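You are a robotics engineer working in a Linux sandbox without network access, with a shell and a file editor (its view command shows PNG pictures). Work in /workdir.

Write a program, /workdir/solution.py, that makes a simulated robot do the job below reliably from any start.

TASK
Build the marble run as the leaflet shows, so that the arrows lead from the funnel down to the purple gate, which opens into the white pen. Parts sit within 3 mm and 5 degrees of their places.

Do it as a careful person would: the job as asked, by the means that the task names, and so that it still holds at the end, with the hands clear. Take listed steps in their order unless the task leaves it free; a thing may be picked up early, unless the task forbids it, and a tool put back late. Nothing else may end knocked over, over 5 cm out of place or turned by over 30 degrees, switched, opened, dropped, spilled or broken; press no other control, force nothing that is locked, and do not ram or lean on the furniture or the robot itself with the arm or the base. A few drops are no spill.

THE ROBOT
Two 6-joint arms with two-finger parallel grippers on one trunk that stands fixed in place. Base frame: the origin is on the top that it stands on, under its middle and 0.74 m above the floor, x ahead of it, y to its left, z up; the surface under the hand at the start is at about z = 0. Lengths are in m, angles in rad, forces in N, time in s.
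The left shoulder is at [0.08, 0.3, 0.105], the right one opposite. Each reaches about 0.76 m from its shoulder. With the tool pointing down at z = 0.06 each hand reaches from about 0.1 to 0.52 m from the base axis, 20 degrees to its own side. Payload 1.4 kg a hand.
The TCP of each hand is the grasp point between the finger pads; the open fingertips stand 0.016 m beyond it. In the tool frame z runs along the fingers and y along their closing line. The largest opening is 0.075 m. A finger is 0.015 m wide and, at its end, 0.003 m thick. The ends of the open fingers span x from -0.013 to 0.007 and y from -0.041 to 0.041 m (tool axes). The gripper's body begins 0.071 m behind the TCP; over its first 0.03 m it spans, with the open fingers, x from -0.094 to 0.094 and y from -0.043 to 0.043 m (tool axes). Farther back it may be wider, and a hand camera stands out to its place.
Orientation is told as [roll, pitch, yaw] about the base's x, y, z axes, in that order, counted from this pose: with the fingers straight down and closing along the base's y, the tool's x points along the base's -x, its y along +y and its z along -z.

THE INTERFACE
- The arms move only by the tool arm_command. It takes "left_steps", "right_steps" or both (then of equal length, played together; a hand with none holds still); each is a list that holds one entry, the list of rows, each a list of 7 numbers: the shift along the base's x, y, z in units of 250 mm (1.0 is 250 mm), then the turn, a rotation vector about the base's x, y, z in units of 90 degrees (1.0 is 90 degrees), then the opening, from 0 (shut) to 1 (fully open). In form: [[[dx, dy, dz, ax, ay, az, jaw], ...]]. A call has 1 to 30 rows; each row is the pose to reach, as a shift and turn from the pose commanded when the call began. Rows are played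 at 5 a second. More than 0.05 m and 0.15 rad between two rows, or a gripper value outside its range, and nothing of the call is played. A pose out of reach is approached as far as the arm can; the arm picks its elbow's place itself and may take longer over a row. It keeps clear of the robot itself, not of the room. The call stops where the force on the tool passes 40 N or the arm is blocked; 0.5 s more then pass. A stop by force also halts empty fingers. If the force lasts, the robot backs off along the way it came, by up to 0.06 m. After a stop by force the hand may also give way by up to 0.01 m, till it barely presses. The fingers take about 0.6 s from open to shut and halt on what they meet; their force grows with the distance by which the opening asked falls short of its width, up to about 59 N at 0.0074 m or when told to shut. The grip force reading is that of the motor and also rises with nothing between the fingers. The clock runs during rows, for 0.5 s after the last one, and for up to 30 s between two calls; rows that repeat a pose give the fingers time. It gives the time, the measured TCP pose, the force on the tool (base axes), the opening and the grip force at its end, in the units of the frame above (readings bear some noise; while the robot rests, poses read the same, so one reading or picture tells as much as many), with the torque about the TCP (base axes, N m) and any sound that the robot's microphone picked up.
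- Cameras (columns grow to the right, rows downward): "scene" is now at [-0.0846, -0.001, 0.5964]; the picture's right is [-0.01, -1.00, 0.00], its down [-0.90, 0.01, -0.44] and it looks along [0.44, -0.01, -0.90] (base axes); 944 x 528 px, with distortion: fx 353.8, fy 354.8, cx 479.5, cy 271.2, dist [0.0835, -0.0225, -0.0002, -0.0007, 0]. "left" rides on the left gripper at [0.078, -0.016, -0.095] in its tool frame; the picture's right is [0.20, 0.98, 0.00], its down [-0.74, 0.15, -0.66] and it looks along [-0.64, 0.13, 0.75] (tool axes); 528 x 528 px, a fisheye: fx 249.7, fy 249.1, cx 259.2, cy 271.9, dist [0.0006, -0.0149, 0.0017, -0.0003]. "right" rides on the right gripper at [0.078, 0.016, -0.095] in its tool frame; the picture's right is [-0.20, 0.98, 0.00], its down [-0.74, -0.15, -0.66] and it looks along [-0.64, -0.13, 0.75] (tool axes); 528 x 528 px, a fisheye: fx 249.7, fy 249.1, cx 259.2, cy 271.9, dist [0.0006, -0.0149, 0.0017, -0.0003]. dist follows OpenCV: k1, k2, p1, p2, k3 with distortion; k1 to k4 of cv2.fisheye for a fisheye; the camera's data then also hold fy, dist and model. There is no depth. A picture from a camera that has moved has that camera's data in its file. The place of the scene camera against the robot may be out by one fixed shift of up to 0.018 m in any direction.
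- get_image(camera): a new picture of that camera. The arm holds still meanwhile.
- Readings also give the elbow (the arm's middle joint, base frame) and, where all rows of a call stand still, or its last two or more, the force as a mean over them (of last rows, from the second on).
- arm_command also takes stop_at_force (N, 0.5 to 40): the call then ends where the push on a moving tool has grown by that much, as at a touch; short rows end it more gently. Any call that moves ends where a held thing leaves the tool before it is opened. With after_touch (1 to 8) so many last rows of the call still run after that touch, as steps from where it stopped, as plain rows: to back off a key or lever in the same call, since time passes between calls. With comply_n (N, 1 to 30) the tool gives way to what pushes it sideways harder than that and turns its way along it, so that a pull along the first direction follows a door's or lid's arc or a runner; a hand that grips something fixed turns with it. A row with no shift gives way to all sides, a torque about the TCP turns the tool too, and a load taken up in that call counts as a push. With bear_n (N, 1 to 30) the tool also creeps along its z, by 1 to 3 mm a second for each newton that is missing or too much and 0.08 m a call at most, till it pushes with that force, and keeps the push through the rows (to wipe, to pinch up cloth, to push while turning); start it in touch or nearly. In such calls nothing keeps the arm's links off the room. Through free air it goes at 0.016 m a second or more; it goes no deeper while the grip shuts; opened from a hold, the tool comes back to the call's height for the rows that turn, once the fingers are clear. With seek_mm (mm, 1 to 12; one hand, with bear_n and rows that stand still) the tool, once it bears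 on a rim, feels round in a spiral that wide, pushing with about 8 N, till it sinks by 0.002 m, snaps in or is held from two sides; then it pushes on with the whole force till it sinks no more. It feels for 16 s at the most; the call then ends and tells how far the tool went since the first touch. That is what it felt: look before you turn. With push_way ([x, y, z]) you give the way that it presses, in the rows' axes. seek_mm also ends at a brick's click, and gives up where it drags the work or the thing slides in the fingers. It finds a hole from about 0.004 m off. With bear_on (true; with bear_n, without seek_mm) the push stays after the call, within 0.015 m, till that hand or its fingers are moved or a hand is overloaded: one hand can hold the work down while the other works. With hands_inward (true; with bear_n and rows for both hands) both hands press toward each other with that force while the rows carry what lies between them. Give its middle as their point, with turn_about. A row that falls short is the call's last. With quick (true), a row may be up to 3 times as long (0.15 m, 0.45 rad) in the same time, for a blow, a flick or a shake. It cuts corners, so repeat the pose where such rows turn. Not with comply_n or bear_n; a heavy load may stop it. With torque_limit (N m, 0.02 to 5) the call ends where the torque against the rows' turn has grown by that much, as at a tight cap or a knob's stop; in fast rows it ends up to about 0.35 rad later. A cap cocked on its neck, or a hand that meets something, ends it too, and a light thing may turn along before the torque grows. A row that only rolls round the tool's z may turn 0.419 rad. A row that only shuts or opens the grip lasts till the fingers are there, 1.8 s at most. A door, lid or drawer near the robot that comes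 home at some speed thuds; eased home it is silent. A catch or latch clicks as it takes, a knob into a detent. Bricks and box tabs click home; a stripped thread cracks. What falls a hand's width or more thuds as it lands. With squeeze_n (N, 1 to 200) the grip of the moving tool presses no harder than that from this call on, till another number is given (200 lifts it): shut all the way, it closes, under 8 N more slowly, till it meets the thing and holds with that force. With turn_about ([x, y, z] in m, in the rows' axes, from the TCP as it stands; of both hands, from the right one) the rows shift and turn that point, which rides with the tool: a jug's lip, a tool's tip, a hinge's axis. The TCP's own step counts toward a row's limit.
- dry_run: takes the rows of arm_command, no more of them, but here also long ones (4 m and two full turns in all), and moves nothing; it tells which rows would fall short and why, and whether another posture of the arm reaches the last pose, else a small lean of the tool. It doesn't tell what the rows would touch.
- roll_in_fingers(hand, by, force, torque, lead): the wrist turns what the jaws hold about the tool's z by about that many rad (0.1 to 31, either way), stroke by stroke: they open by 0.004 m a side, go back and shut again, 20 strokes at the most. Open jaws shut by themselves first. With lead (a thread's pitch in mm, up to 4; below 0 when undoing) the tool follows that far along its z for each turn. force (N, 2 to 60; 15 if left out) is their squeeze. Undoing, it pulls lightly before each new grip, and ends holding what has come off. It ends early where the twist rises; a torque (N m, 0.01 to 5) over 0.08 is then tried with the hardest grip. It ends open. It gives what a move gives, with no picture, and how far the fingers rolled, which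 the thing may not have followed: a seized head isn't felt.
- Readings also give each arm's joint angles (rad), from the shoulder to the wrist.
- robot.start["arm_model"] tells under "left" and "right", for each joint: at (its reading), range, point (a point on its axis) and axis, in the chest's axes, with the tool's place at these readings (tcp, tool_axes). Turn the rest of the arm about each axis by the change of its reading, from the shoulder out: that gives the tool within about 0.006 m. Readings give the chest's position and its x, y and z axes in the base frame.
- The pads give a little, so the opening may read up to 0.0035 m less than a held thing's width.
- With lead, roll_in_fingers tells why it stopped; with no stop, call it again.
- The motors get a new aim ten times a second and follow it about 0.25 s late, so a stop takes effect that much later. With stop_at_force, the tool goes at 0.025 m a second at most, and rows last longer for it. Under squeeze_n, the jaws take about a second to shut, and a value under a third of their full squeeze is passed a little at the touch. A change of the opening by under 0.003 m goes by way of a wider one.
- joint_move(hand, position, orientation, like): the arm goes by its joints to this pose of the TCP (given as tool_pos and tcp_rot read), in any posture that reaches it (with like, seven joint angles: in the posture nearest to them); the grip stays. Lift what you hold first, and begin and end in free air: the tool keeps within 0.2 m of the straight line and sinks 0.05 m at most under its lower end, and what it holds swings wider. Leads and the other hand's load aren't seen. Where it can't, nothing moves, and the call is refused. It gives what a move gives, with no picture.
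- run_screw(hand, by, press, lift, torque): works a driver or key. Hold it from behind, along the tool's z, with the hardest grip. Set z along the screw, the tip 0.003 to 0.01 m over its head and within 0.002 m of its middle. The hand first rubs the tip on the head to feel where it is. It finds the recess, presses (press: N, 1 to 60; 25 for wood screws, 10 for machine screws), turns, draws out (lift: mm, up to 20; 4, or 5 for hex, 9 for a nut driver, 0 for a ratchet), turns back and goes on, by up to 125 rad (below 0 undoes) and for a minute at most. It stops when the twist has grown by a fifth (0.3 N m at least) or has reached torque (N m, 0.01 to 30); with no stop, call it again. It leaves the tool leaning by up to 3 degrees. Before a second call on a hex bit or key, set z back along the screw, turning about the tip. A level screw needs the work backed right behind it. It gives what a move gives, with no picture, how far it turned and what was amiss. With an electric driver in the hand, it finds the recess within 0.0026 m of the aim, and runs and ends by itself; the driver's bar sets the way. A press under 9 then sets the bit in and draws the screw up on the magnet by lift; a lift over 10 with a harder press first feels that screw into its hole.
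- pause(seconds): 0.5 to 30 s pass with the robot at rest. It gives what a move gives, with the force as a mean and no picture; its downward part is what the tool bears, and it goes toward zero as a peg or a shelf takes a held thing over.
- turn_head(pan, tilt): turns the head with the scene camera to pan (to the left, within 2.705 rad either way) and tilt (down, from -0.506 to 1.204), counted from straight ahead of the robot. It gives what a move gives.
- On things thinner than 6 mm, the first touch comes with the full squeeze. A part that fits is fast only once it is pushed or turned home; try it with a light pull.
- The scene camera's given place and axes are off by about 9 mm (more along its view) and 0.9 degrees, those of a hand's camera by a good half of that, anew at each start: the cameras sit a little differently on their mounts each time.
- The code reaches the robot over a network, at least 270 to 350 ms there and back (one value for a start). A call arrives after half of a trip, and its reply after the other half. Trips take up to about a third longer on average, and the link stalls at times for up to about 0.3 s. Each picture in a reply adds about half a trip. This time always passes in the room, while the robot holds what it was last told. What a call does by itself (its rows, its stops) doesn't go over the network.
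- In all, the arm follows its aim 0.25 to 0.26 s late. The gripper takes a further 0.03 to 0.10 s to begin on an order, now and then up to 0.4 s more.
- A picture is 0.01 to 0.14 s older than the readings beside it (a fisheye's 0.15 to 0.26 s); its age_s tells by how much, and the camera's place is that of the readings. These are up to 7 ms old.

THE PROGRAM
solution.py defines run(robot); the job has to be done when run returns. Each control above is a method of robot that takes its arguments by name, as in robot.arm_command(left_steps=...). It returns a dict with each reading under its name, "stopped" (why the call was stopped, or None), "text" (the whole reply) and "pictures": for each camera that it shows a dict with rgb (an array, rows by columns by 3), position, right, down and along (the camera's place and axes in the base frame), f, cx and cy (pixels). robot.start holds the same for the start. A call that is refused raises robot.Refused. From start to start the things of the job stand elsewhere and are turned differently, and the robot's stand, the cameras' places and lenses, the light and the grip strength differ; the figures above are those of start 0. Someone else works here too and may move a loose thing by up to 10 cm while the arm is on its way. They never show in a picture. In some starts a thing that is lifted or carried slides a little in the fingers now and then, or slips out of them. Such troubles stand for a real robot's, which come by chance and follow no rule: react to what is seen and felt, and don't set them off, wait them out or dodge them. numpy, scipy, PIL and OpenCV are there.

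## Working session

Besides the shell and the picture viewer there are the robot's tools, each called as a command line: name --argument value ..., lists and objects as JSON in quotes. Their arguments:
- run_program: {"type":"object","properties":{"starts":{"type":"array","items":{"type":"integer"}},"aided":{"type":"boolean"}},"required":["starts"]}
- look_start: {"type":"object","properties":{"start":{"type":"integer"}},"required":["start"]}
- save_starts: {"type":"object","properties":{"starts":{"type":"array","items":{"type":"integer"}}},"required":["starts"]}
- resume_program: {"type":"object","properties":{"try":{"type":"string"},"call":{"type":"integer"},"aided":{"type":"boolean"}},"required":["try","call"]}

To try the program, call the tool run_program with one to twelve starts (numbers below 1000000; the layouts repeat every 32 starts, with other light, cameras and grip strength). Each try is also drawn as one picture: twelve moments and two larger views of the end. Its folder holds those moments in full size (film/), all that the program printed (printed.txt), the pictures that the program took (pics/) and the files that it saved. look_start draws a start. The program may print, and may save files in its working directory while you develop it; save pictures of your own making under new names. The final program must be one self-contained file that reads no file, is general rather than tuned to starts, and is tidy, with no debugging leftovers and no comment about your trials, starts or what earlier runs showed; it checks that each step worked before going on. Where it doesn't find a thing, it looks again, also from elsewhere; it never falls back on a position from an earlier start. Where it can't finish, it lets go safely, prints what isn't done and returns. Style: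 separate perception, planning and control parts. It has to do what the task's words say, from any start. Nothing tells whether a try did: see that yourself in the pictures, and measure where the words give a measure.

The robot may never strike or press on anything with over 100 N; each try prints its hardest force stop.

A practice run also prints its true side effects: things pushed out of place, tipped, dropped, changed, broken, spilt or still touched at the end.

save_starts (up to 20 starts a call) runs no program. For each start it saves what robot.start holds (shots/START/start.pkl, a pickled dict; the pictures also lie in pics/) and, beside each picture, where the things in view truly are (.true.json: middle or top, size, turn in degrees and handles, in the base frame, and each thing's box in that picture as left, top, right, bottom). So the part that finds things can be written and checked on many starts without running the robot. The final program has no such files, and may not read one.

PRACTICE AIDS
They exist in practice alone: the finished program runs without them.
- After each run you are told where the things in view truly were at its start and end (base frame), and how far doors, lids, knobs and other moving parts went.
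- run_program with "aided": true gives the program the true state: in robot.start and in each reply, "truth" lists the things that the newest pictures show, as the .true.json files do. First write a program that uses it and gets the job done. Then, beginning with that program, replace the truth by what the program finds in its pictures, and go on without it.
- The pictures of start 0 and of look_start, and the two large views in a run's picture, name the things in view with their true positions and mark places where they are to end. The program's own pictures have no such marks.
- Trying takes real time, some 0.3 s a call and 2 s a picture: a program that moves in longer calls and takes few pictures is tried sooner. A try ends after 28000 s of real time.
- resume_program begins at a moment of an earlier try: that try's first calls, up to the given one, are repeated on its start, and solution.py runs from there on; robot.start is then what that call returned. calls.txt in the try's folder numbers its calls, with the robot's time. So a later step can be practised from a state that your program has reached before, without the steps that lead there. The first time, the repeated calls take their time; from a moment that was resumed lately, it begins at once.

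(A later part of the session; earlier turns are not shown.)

```bash
cd /workdir; ls; ls runs | tail -15; ls runs/033_start192 runs/033_start192/pics; cat runs/033_start192/printed.txt | tail -30
```

```text
bench
dev
pics
runs
shots
solution.py
start0
v
032_start157
032_start158
032_start159
033_start188
033_start192
033_start225
033_start258
033_start291
033_start324
033_start357
033_start390
033_start423
033_start456
033_start489
033_start522
runs/033_start192:
calls.txt
film
film.png
pics
printed.txt
solution.py

runs/033_start192/pics:
000_left.json
000_left.png
000_right.json
000_right.png
000_scene.json
000_scene.png
010_scene.json
010_scene.png
014_scene.json
014_scene.png
016_scene.json
016_scene.png
018_scene.json
018_scene.png
024_scene.json
024_scene.png
034_scene.json
034_scene.png
038_scene.json
038_scene.png
040_scene.json
040_scene.png
042_scene.json
042_scene.png
048_scene.json
048_scene.png
058_scene.json
058_scene.png
062_scene.json
062_scene.png
064_scene.json
064_scene.png
066_scene.json
066_scene.png
071_scene.json
071_scene.png
080_scene.json
080_scene.png
083_scene.json
083_scene.png
085_scene.json
085_scene.png
087_scene.json
087_scene.png
092_scene.json
092_scene.png
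101_scene.json
101_scene.png
104_scene.json
104_scene.png
106_scene.json
106_scene.png
108_scene.json
108_scene.png
112_scene.json
112_scene.png
121_scene.json
121_scene.png
124_scene.json
124_scene.png
126_scene.json
126_scene.png
128_scene.json
128_scene.png
132_scene.json
132_scene.png
140_scene.json
140_scene.png
143_scene.json
143_scene.png
145_scene.json
145_scene.png
147_scene.json
147_scene.png
151_scene.json
151_scene.png
159_scene.json
159_scene.png
162_scene.json
162_scene.png
164_scene.json
164_scene.png
166_scene.json
166_scene.png
170_scene.json
170_scene.png
178_scene.json
178_scene.png
181_scene.json
181_scene.png
183_scene.json
183_scene.png
185_scene.json
185_scene.png
189_scene.json
189_scene.png
197_scene.json
197_scene.png
200_scene.json
200_scene.png
202_scene.json
202_scene.png
204_scene.json
204_scene.png
208_scene.json
208_scene.png
Setback: the board is not to be seen.
Setback: the board is not to be seen.
Setback: the board is not to be seen.
Setback: the board is not to be seen.
Setback: the board is not to be seen.
Setback: the board is not to be seen.
Setback: the board is not to be seen.
Setback: the board is not to be seen.
Setback: the board is not to be seen.
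Setback: the board is not to be seen.
Not done: the gate on C in storey 1, the tube on A in storey 1, the tube on B in storey 1, the blue chute on B-C in storey 2, the tube on A in storey 2, the green chute on A-B in storey 3, the tube on C in storey 3, the yellow chute on C-A in storey 4, the tube on B in storey 4, the red chute on B-C in storey 5, the tube on A in storey 5, the roof on A in storey 6, the roof on C in storey 6, the funnel on B in storey 6
```

```bash
cd /workdir/dev; wc -l src/*; cat src/30_picture.py src/33_search.py
```

```text
   100 src/00_head.py
   113 src/10_shape.py
   205 src/20_kit.py
    98 src/25_arm.py
    46 src/28_room.py
   223 src/30_picture.py
   229 src/33_search.py
   527 src/36_world.py
   441 src/50_plan.py
   143 src/60_control.py
   203 src/65_look.py
   232 src/67_carry.py
    84 src/70_job.py
  2644 total
# ======================================================================================
# Perception: pictures
# ======================================================================================

# Hue in degrees (rising, then falling flank) and saturation (rising, then falling flank).
COLOUR_RANGE = {
    "red": (-20, -10, 10, 14, 0.25, 0.40, 2.0, 3.0),
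    "orange": (10, 14, 25, 28, 0.52, 0.64, 2.0, 3.0),
    "brown": (8, 13, 26, 30, 0.16, 0.27, 0.66, 0.76),
    "tan": (25, 29, 38, 41, 0.22, 0.33, 0.80, 1.10),
    "yellow": (35, 39, 50, 58, 0.42, 0.58, 2.0, 3.0),
    "green": (80, 100, 150, 170, 0.18, 0.32, 2.0, 3.0),
    "blue": (195, 210, 240, 249, 0.18, 0.32, 2.0, 3.0),
    "purple": (243, 252, 285, 300, 0.18, 0.32, 2.0, 3.0),
}
ANY_EDGE = 0.15  # the worth of a nearby edge whose colours do not suit, as under glare
GRAZING = 28 * DEG  # seen flatter than this, the face around a hole mirrors the room and loses its colour
FISHEYE_RIM = 1.05
GAMMA = 2.2


def likeness(colour, rgb):
    """How well white-balanced values (the table is 1) match a named colour, from 0 to 1."""
    hsv = cv2.cvtColor(np.ascontiguousarray(rgb, np.float32).reshape(-1, 1, 3), cv2.COLOR_RGB2HSV)
    hue, saturation, value = np.moveaxis(hsv.reshape(rgb.shape), -1, 0)
    if colour in COLOUR_RANGE:
        h0, h1, h2, h3, s0, s1, s2, s3 = COLOUR_RANGE[colour]
        hue = (hue + 40) % 360 - 40
        return (ramp(hue, h0, h1) * ramp(hue, h3, h2) * ramp(saturation, s0, s1) * ramp(saturation, s3, s2)
                * ramp(value, 0.04, 0.10))
    if colour == "black":
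        return ramp(value, 0.75, 0.55) * ramp(saturation * value, 0.22, 0.12)
    return ramp(saturation, 0.42, 0.26) * ramp(value, 0.25, 0.45)


class Picture:
    """A picture with its lens; pose is the camera's pose as reported."""

    def __init__(self, data):
        self.rgb = data["rgb"].astype(np.float32)
        self.light = None
        self.height, self.width = self.rgb.shape[:2]
        self.focal = np.array([data["f"], data["fy"]])
        self.centre = np.array([data["cx"], data["cy"]])
        self.dist = np.asarray(data["dist"], float)
        self.fisheye = data["model"] == "fisheye"
        axes = np.column_stack([data["right"], data["down"], data["along"]])
        self.pose = frame(Rotation.from_matrix(axes).as_matrix(), data["position"])
        self._maps = {}

    def balance(self, white):
        self.rgb = self.rgb / np.float32(white)
        self.light = self.rgb ** GAMMA

    def project(self, points):
        """Pixels of points given in the camera's axes."""
        x, y, z = np.moveaxis(points, -1, 0)
        if self.fisheye:
            rho = np.hypot(x, y) + 1e-12
            theta = np.arctan2(rho, z)
            scale = theta * np.polyval(np.r_[self.dist[::-1], 1], theta * theta) / rho
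            x, y = x * scale, y * scale
        else:
            k1, k2, p1, p2, k3 = self.dist
            x, y = x / np.maximum(z, 1e-3), y / np.maximum(z, 1e-3)
            r2 = np.minimum(x * x + y * y, 3.2)
            scale = 1 + r2 * (k1 + r2 * (k2 + r2 * k3))
            x, y = (x * scale + 2 * p1 * x * y + p2 * (r2 + 2 * x * x),
                    y * scale + 2 * p2 * x * y + p1 * (r2 + 2 * y * y))
        return np.stack([x, y], -1) * self.focal + self.centre

    def slopes(self, points):
        """Derivatives (n x 2 x 3) of the pixels by the points."""
        steps = 1e-6 * np.eye(3)
        return np.swapaxes(self.project(points[:, None] + steps) - self.project(points)[:, None], 1, 2) / 1e-6

    def shows(self, points, margin=3):
        pixels = self.project(points)
        inside = (pixels > margin).all(-1) & (pixels < np.array([self.width, self.height]) - 1 - margin).all(-1)
        rim = FISHEYE_RIM - margin / self.focal[0] if self.fisheye else 1.1
        return inside & (points[..., 2] > np.cos(rim) * length(points))

    def sample(self, pixels, layer=None):
        """The picture, or a layer of its size, at pixels (any shape, then 2)."""
        layer = self.rgb if layer is None else layer
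        flat = pixels.reshape(-1, 2).astype(np.float32)
        rows = np.pad(flat, ((0, -len(flat) % 1024 or 1024), (0, 0))).reshape(-1, 1024, 2)
        values = cv2.remap(layer, rows, None, cv2.INTER_LINEAR, borderMode=cv2.BORDER_REPLICATE)
        return values.reshape(-1, *layer.shape[2:])[:len(flat)].reshape(pixels.shape[:-1] + layer.shape[2:])

    def colour_map(self, colour):
        if colour not in self._maps:
            self._maps[colour] = likeness(colour, cv2.GaussianBlur(self.rgb, (0, 0), 0.7)).astype(np.float32)
        return self._maps[colour]


def table_grey(values):
    """The table's colour, from values (n x 3) of which most show the table."""
    top = values.max(1)
    values = values[(top - values.min(1) <= 0.25 * top) & (top >= 0.45 * np.percentile(top, 90))]
    if len(values) < 20:
        return None
    low, high = np.percentile(values.sum(1), [40, 90])
    return np.median(values[(values.sum(1) >= low) & (values.sum(1) <= high)], 0)


def cast(bodies, rays):
    """Distance, colour and body index of what the rays of a camera meet first.

    bodies: (shape, pose in the camera's axes).
    """
    depth, colour, owner = np.full(len(rays), np.inf), np.zeros(len(rays), int), np.full(len(rays), -1)
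    for index, (shape, pose) in enumerate(bodies):
        middle = pose[:3, :3] @ shape.middle + pose[:3, 3]
        along = rays @ middle
        near = np.flatnonzero((middle @ middle - along ** 2 < shape.reach ** 2) & (along > -shape.reach))
        if len(near):
            distance, met = shape.cast(inverse(pose)[:3, 3], rays[near] @ pose[:3, :3])
            first = distance < depth[near]
            depth[near[first]], colour[near[first]], owner[near[first]] = distance[first], met[first], index
    return depth, colour, owner


@dataclass
class Outline:
    """Points on the colour borders that a set of bodies should show."""
    body: np.ndarray      # index of the body
    point: np.ndarray     # in that body's axes
    normal: np.ndarray    # in the picture, from the inner to the outer colour
    inner: np.ndarray
    outer: np.ndarray

    def __getitem__(self, keep):
        return Outline(*(column[keep] for column in vars(self).values()))

    def __len__(self):
        return len(self.body)

    def seen_from(self, poses):
        """The points in the camera's axes, for the bodies' poses in those axes."""
        poses = np.asarray(poses)[self.body]
        return np.einsum("nij,nj->ni", poses[:, :3, :3], self.point) + poses[:, :3, 3]


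def outline(picture, bodies, wanted, spacing=3.0):
    """The visible colour borders of the wanted bodies, a point about every spacing pixels."""
    found = [(np.zeros(0, int), np.zeros((0, 3)), np.zeros((0, 3)), np.zeros((0, 3)))]
    for index in wanted:
        shape, pose = bodies[index]
        eye = inverse(pose)[:3, 3]
        points, tangents = shape.edges(eye)
        share = np.minimum(1, EDGE_SPACING * picture.focal[0] / length(points - eye) / spacing)
        keep = np.diff(np.floor(np.cumsum(share)), prepend=0) > 0
        found.append((np.full(keep.sum(), index), points[keep], carry(pose, points[keep]),
                      tangents[keep] @ pose[:3, :3].T))
    body, point, spot, tangent = (np.concatenate(column) for column in zip(*found))
    keep = picture.shows(spot) & (length(np.cross(unit(spot), tangent)) > 0.2)
    keep[keep] = cast(bodies, unit(spot[keep]))[0] > length(spot[keep]) - 0.3 * MM
    body, point, spot, tangent = body[keep], point[keep], spot[keep], tangent[keep]
    across = unit(np.cross(spot, tangent))
    sides = np.concatenate([unit(unit(spot) + sign * 4e-4 * across) for sign in (-1, 1)])
    depth, colour, owner = (column.reshape(2, -1) for column in cast(bodies, sides))
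    own = np.where(owner == body, np.abs(depth - length(spot)), np.inf)
    inner = np.where(own.max(0) < 3 * MM, colour.argmax(0), own.argmin(0))
    rows = np.arange(len(body))
    slopes = picture.slopes(spot)
    along = unit(np.einsum("nij,nj->ni", slopes, tangent))
    normal = np.c_[-along[:, 1], along[:, 0]]
    normal *= (np.sign(np.einsum("ni,nij,nj->n", normal, slopes, across)) * (1 - 2 * inner))[:, None]
    result = Outline(body, point, normal, colour[inner, rows], colour[1 - inner, rows])
    faces = np.array([pose[:3, 2] for _, pose in bodies])[body]
    glaring = ((result.inner == COLOUR["hole"]) & (result.outer != COLOUR["cream"])
               & (np.abs((unit(spot) * faces).sum(1)) < np.sin(GRAZING)))
    return result[(own.min(0) < 6 * MM) & (result.inner != result.outer) & ~glaring]


def border_match(inner, outer, inside, outside):
    """How well the values on the two sides of a border suit the colours expected there."""
    brighter = (outside.sum(-1) - inside.sum(-1)) / (outside.sum(-1) + inside.sum(-1) + 0.05)
    if inner == "hole":
        return likeness(outer, outside) * ramp(brighter, 0.04, 0.16)
    if inner == "black":
        return likeness(inner, inside) * ramp(brighter, 0.05, 0.25)
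    if inner in ("white", "cream") and outer in COLOUR_RANGE:
        return likeness(inner, inside) * likeness(outer, outside)
    if inner in ("white", "cream"):
        return likeness(inner, inside)
    own = likeness(inner, inside)
    return own * ramp(own - likeness(inner, outside), 0.1, 0.7)


def border_matches(borders, inside, outside):
    """border_match for each border point; the values' first axis runs over these points."""
    match = np.zeros(inside.shape[:-1])
    for inner, outer in set(zip(borders.inner, borders.outer)):
        rows = (borders.inner == inner) & (borders.outer == outer)
        match[rows] = border_match(COLOURS[inner], COLOURS[outer], inside[rows], outside[rows])
    return match


def find_edges(picture, borders, pixels, spans):
    """Looks along each normal, spans pixels either way; gives the edge's offset and quality."""
    widest = int(np.ceil(spans.max()))
    steps = np.arange(-widest - 5, widest + 6)
    light = picture.sample(pixels[:, None] + steps[:, None] * borders.normal[:, None], picture.light)
    profile, grey = light ** (1 / GAMMA), light.mean(-1, keepdims=True)
    tones = np.concatenate([0.6 * grey, light - grey], -1)

    def at(values, shift):
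        return values[:, 5 + shift:len(steps) - 5 + shift]

    before, here, after = (length(at(tones, shift + 1) - at(tones, shift - 1)) for shift in (-1, 0, 1))
    contrast = here / GAMMA / (0.02 + at(grey, -2) + at(grey, 2))[..., 0]
    away = at(steps[None], 0) / spans[:, None]
    near, deep = (border_matches(borders, at(profile, -depth), at(profile, 2)) for depth in (2, 5))
    match = np.maximum(np.maximum(near, 0.7 * deep), ANY_EDGE * (spans[:, None] < 4))
    quality = match * ramp(contrast, 0.008, 0.04) * ((here >= before) & (here > after) & (np.abs(away) <= 1))
    rows, best = np.arange(len(pixels)), (quality * np.sqrt(contrast) * np.exp(-0.5 * away ** 2)).argmax(1)
    before, here, after = before[rows, best], here[rows, best], after[rows, best]
    fine = 0.5 * (after - before) / np.maximum(2 * here - before - after, 1e-6)
    return best - widest + np.clip(fine, -0.5, 0.5), quality[rows, best]


# ======================================================================================
# Perception: searching a picture for things
# ======================================================================================

CELL = 4 * MM


class Overhead:
    """A picture laid over a rectangle of the table; view is the base frame in the camera's axes."""

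    def __init__(self, picture, view, x_range, y_range):
        self.picture, self.view = picture, view
        self.xs, self.ys = np.arange(*x_range, CELL), np.arange(*y_range, CELL)
        self._pixels = {}

    def sample(self, layer, height):
        """A layer of the picture at a height over the table; 0 where that is out of view."""
        level = round(height / CELL)
        if level not in self._pixels:
            grid = np.stack(np.broadcast_arrays(self.xs[:, None], self.ys, level * CELL), -1)
            points = grid @ self.view[:3, :3].T + self.view[:3, 3]
            self._pixels[level] = self.picture.project(points), self.picture.shows(points)
        pixels, shown = self._pixels[level]
        return self.picture.sample(pixels, layer) * shown

    def peaks(self, score, least):
        """Cells of the local maxima, the best first."""
        score = cv2.GaussianBlur(score, (0, 0), 1.0)
        cells = np.argwhere((score >= cv2.dilate(score, np.ones((9, 9)))) & (score > least))
        return cells[np.argsort(-score[tuple(cells.T)])]


def slid(layer, shift):
    """The layer as read at a shift (x, y; m) from each cell."""
    matrix = np.float32([[1, 0, -shift[1] / CELL], [0, 1, -shift[0] / CELL]])
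    return cv2.warpAffine(layer, matrix, layer.shape[::-1])


def colour_seeds(overhead, kind):
    """Poses at which the kind's probes fall on its colours, the best first."""
    probes = {colour: MM * np.array(points, float) for colour, points in kind.probes.items()}
    layers = {(colour, z): overhead.sample(overhead.picture.colour_map(colour), z)
              for colour, points in probes.items() for z in set(points[:, 2])}
    best = np.zeros((len(overhead.xs), len(overhead.ys)), np.float32)
    best_turn = np.zeros(best.shape)
    for turn in kind.search_turns:
        fills = [sum(slid(layers[colour, point[2]], point) for point in points @ axis_turn(2, turn).T) / len(points)
                 for colour, points in probes.items()]
        fill = np.prod(fills, 0) ** (1 / len(fills))
        best_turn[fill > best] = turn
        best = np.maximum(best, fill)
    return [upright(overhead.xs[i], overhead.ys[j], 0, best_turn[i, j]) for i, j in overhead.peaks(best, 0.4)]


def rim_seeds(overhead, radius, height):
    """Poses at which a bright, colourless ring lies at that height, the best first."""
    picture = overhead.picture
    bright = overhead.sample(np.log(picture.rgb.min(-1) + 0.05), height)
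    pale = overhead.sample(picture.colour_map("cream"), height)
    score = np.zeros_like(bright)
    for way in np.array(circle(1, 0) + [point @ axis_turn(2, np.pi / 8) for point in circle(1, 0)]):
        rim, inside, outside = (slid(bright, (radius + extra) * way) for extra in (0, -8 * MM, 8 * MM))
        score += slid(pale, radius * way) * (ramp(rim - inside, -0.02, 0.1) + ramp(rim - outside, -0.02, 0.1)) / 32
    return [upright(overhead.xs[i], overhead.ys[j]) for i, j in overhead.peaks(score, 0.35)]


def pale_seeds(overhead):
    """Poses at which something colourless stands out from the table, the best first."""
    bright = overhead.sample(np.log(overhead.picture.rgb.min(-1) + 0.05), 20 * MM)
    pale = cv2.erode(overhead.sample(overhead.picture.colour_map("cream"), 20 * MM), np.ones((3, 3)))
    uneven = ramp(cv2.morphologyEx(bright, cv2.MORPH_GRADIENT, np.ones((3, 3))), 0.04, 0.15)
    return [upright(overhead.xs[i], overhead.ys[j]) for i, j in overhead.peaks(cv2.blur(pale * uneven, (13, 13)), 0.25)]


@dataclass
class View:
    """A picture, with the base frame and the known bodies in its camera's axes."""
    picture: Picture
    base: np.ndarray
    bodies: list

    def scores(self, kind, pose, trials, blur):
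        """How well a kind's outline suits at trial poses near a pose, give or take blur; None if it is hidden."""
        picture, body = self.picture, (kind.shape, self.base @ pose)
        borders = outline(picture, [body] + self.bodies, [0])
        if len(borders) < max(10, 0.3 * len(outline(picture, [body], [0]))):
            return None
        borders = borders[~np.isin(borders.inner, INK)]
        pixels = picture.project(np.swapaxes(carry(self.base @ trials, borders.point), 0, 1))
        side = max(1.3, blur * picture.focal[0] / length(body[1][:3, 3])) * borders.normal[:, None]
        inside, outside = picture.sample(pixels - side), picture.sample(pixels + side)
        contrast = ramp(length(inside - outside) / (length(inside + outside) + 0.05), 0.005, 0.05)
        return (border_matches(borders, inside, outside) * contrast).mean(0)

    def polish(self, kind, pose, plane=np.eye(3), turns=1):
        """Slides and turns a pose in the x-y plane of some axes to where the outline suits best.

        Gives the score there, the pose, and the score where it began.
        """
        first = None
        for step, count in ((3 * MM, 4), (1 * MM, 2)):
            shifts, plain = step * np.arange(-count, count + 1), kind.round and abs(pose[:3, 2] @ plane[:, 2]) > 0.99
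            angles = [0] if plain else step / 0.07 * np.arange(-turns, turns + 1)
            x, y, turn = np.array(list(itertools.product(shifts, shifts, angles))).T
            middle = frame(plane, kind.middle(pose))
            trials = middle @ upright(x, y, 0, turn) @ inverse(middle) @ pose
            scores = self.scores(kind, pose, trials, 0.6 * step)
            if scores is None:
                return 0.0, pose, 0.0
            first = scores[len(scores) // 2] if first is None else first
            score, pose = scores.max(), trials[scores.argmax()]
        return score, pose, first


class Quarry:
    """What pictures from several sides tell of a part that may lie near a point in any way at all."""
    UNSEEN = 0.8  # the worth of a cell that a picture tells nothing of

    def __init__(self, kind, point, taken):
        reach = kind.shape.reach + 50 * MM
        low = np.maximum(point - reach, [-np.inf, -np.inf, 0])
        self.kind, self.point, self.views = kind, point, []
        self.cells = np.stack(np.meshgrid(*map(np.arange, low, point + reach, [CELL] * 3), indexing="ij"), -1)
        self.fill = 1.0 * (taken.gaps(self.cells) > -CELL)
        self.random = np.random.default_rng(0)

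    def add(self, view, blind):
        """Carves away the cells that do not show the part's colour, but for those that blind marks."""
        picture, left = view.picture, self.fill > 0.1
        points = carry(view.base, self.cells[left])
        layer = cv2.morphologyEx(picture.colour_map(self.kind.colour), cv2.MORPH_CLOSE, np.ones((7, 7)))
        self.fill[left] *= np.where(~picture.shows(points) | blind(points), self.UNSEEN,
                                    ramp(picture.sample(picture.project(points), layer), 0.0, 0.6))
        self.views.append(view)

    def _moved(self, poses, steps):
        """Poses moved by steps: a shift, then a turn about the part's middle as the travel of its ends."""
        middle, turns = frame(place=self.kind.shape.middle), Rotation.from_rotvec(steps[:, 3:] / self.kind.shape.reach)
        return poses @ middle @ frame(turns.as_matrix(), steps[:, :3]) @ inverse(middle)

    def _carved(self):
        """Poses at which the part lies well within the cells that are left."""
        fill, skin = ndimage.gaussian_filter(self.fill, 0.7), self.kind.shape.surface()

        def rate(poses):
            places = (carry(poses, skin) - self.cells[0, 0, 0]) / CELL
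            return ndimage.map_coordinates(fill, np.moveaxis(places, -1, 0), order=1).mean(-1)

        thick = ndimage.gaussian_filter(self.fill, 2.0)
        labels = ndimage.label(thick >= 0.45 * thick.max())[0]
        middle = self.cells[labels == labels.flat[thick.argmax()]].mean(0)
        poses = frame(Rotation.random(3000, random_state=0).as_matrix(), middle) @ frame(place=-self.kind.shape.middle)
        poses = poses[np.argsort(-rate(poses))[:200:5]]
        for size in np.geomspace(8 * MM, MM, 14):
            trials = self._moved(poses[:, None], np.r_[np.zeros((1, 6)), self.random.normal(0, size, (50, 6))])
            poses = trials[np.arange(len(poses)), rate(trials).argmax(1)]
        return list(poses)

    def _settle(self, pose, size):
        """One round of moving a pose every way toward where its outline suits all pictures; gives score and pose."""
        steps = self.random.normal(0, size, (150, 6))
        trials = self._moved(pose, steps)
        scores = [view.scores(self.kind, pose, trials, size) for view in self.views]
        scores = np.mean([np.full(len(steps), 0.3) if score is None else score for score in scores], 0)
        best = np.argsort(-scores)[:8]
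        return scores[best].mean(), self._moved(pose, steps[best].mean(0, keepdims=True))[0]

    def locate(self):
        """The part's pose, or None."""
        kind = self.kind
        rests = [shifted(rest, self.point - kind.middle(rest)) for rest in (np.eye(4), *kind.falls)]
        poses = self._carved() if kind.probes else [self.views[0].polish(kind, rest)[1] for rest in rests]
        for size, kept in ((3, 20), (3, 12), (2.2, 8), (1.6, 5), (1.2, 3), (0.8, 2), (0.6, 1), (0.4, 1)):
            trials = sorted((self._settle(pose, size * MM) for pose in poses), key=lambda trial: -trial[0])[:kept]
            poses = [pose for _, pose in trials]
        return poses[0] if trials[0][0] > 0.4 else None


def table_edges(picture, view):
    """The y at which the grey table ends on the right and on the left, as far as is seen."""
    overhead = Overhead(picture, view, (0.0, 0.7), (-1.1, 1.1))
    red, green, blue = (overhead.sample(np.ascontiguousarray(picture.rgb[..., k]), 0) for k in range(3))
    top = np.max([red, green, blue], 0)
    tint = (top - np.min([red, green, blue], 0)) / (top + 1e-3)
    grey = ((tint < 0.07) & (top > 0.45)).sum(0) / np.maximum((top > 0.45).sum(0), 20)
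    edges = []
    for side in (-1, 1):
        beyond = np.flatnonzero(overhead.ys * side > 0.33)[::side]
        edges.append(overhead.ys[beyond[np.cumsum(grey[beyond] - 0.35).argmax()]])
    return tuple(edges)


def arrow_scores(picture, kind, pose, others):
    """For each of a chute's headings, how many points of its arrows' outline the picture bears out, less the others."""
    scores = []
    for turn in kind.headings:
        turned = pose @ upright(0, 0, 0, turn)
        borders = outline(picture, [(kind.shape, turned)] + others, [0], spacing=1.0)
        borders = borders[np.isin(borders.inner, INK)]
        points = borders.seen_from([turned])
        side = np.maximum(1.3, 0.8 * MM * picture.focal[0] / length(points))[:, None] * borders.normal
        ink, ground = (picture.sample(picture.project(points) + sign * side) for sign in (-1, 1))
        white = borders.inner == COLOUR["white"]
        light, dark = np.where(white, [ink.min(1), ground.min(1)], [ground.max(1), ink.max(1)])
        scores.append((ramp((light - dark) / (light + dark + 0.05), 0.05, 0.25) - 0.5).sum())
    return np.array(scores)


def spout_scores(picture, kind, pose, others):
    """For each of the gate's headings, the area (mm^2) of the picture that agrees with it."""
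    spacing = 1.25
    middle = carry(pose, np.array([[0, 0, 0.02]]))[0]
    across = np.linalg.svd(middle[None])[2][1:]
    grid = MM * np.array(list(itertools.product(np.arange(-34, 34, spacing), repeat=2)))
    points = middle + grid @ across
    points = points[picture.shows(points) & (cast(others, unit(points))[0] > length(middle))]
    own = np.array([np.isin(cast([(kind.shape, pose @ upright(0, 0, 0, turn))], unit(points))[1],
                            [COLOUR[kind.colour], COLOUR["hole"]]) for turn in kind.headings])
    if own.all(0).sum() < 50:
        return np.zeros(len(own))
    pixels = picture.project(points)
    light = picture.sample(pixels, picture.light)
    chroma = light - light.mean(1, keepdims=True)
    usual = np.median(chroma[own.all(0)], 0)
    share = np.clip(chroma @ usual / (usual @ usual + 1e-9), 0, 1.2)
    share *= ramp(picture.sample(pixels, picture.colour_map(kind.colour)), 0.0, 0.3)
    return own @ (share - 0.5) * spacing ** 2
```

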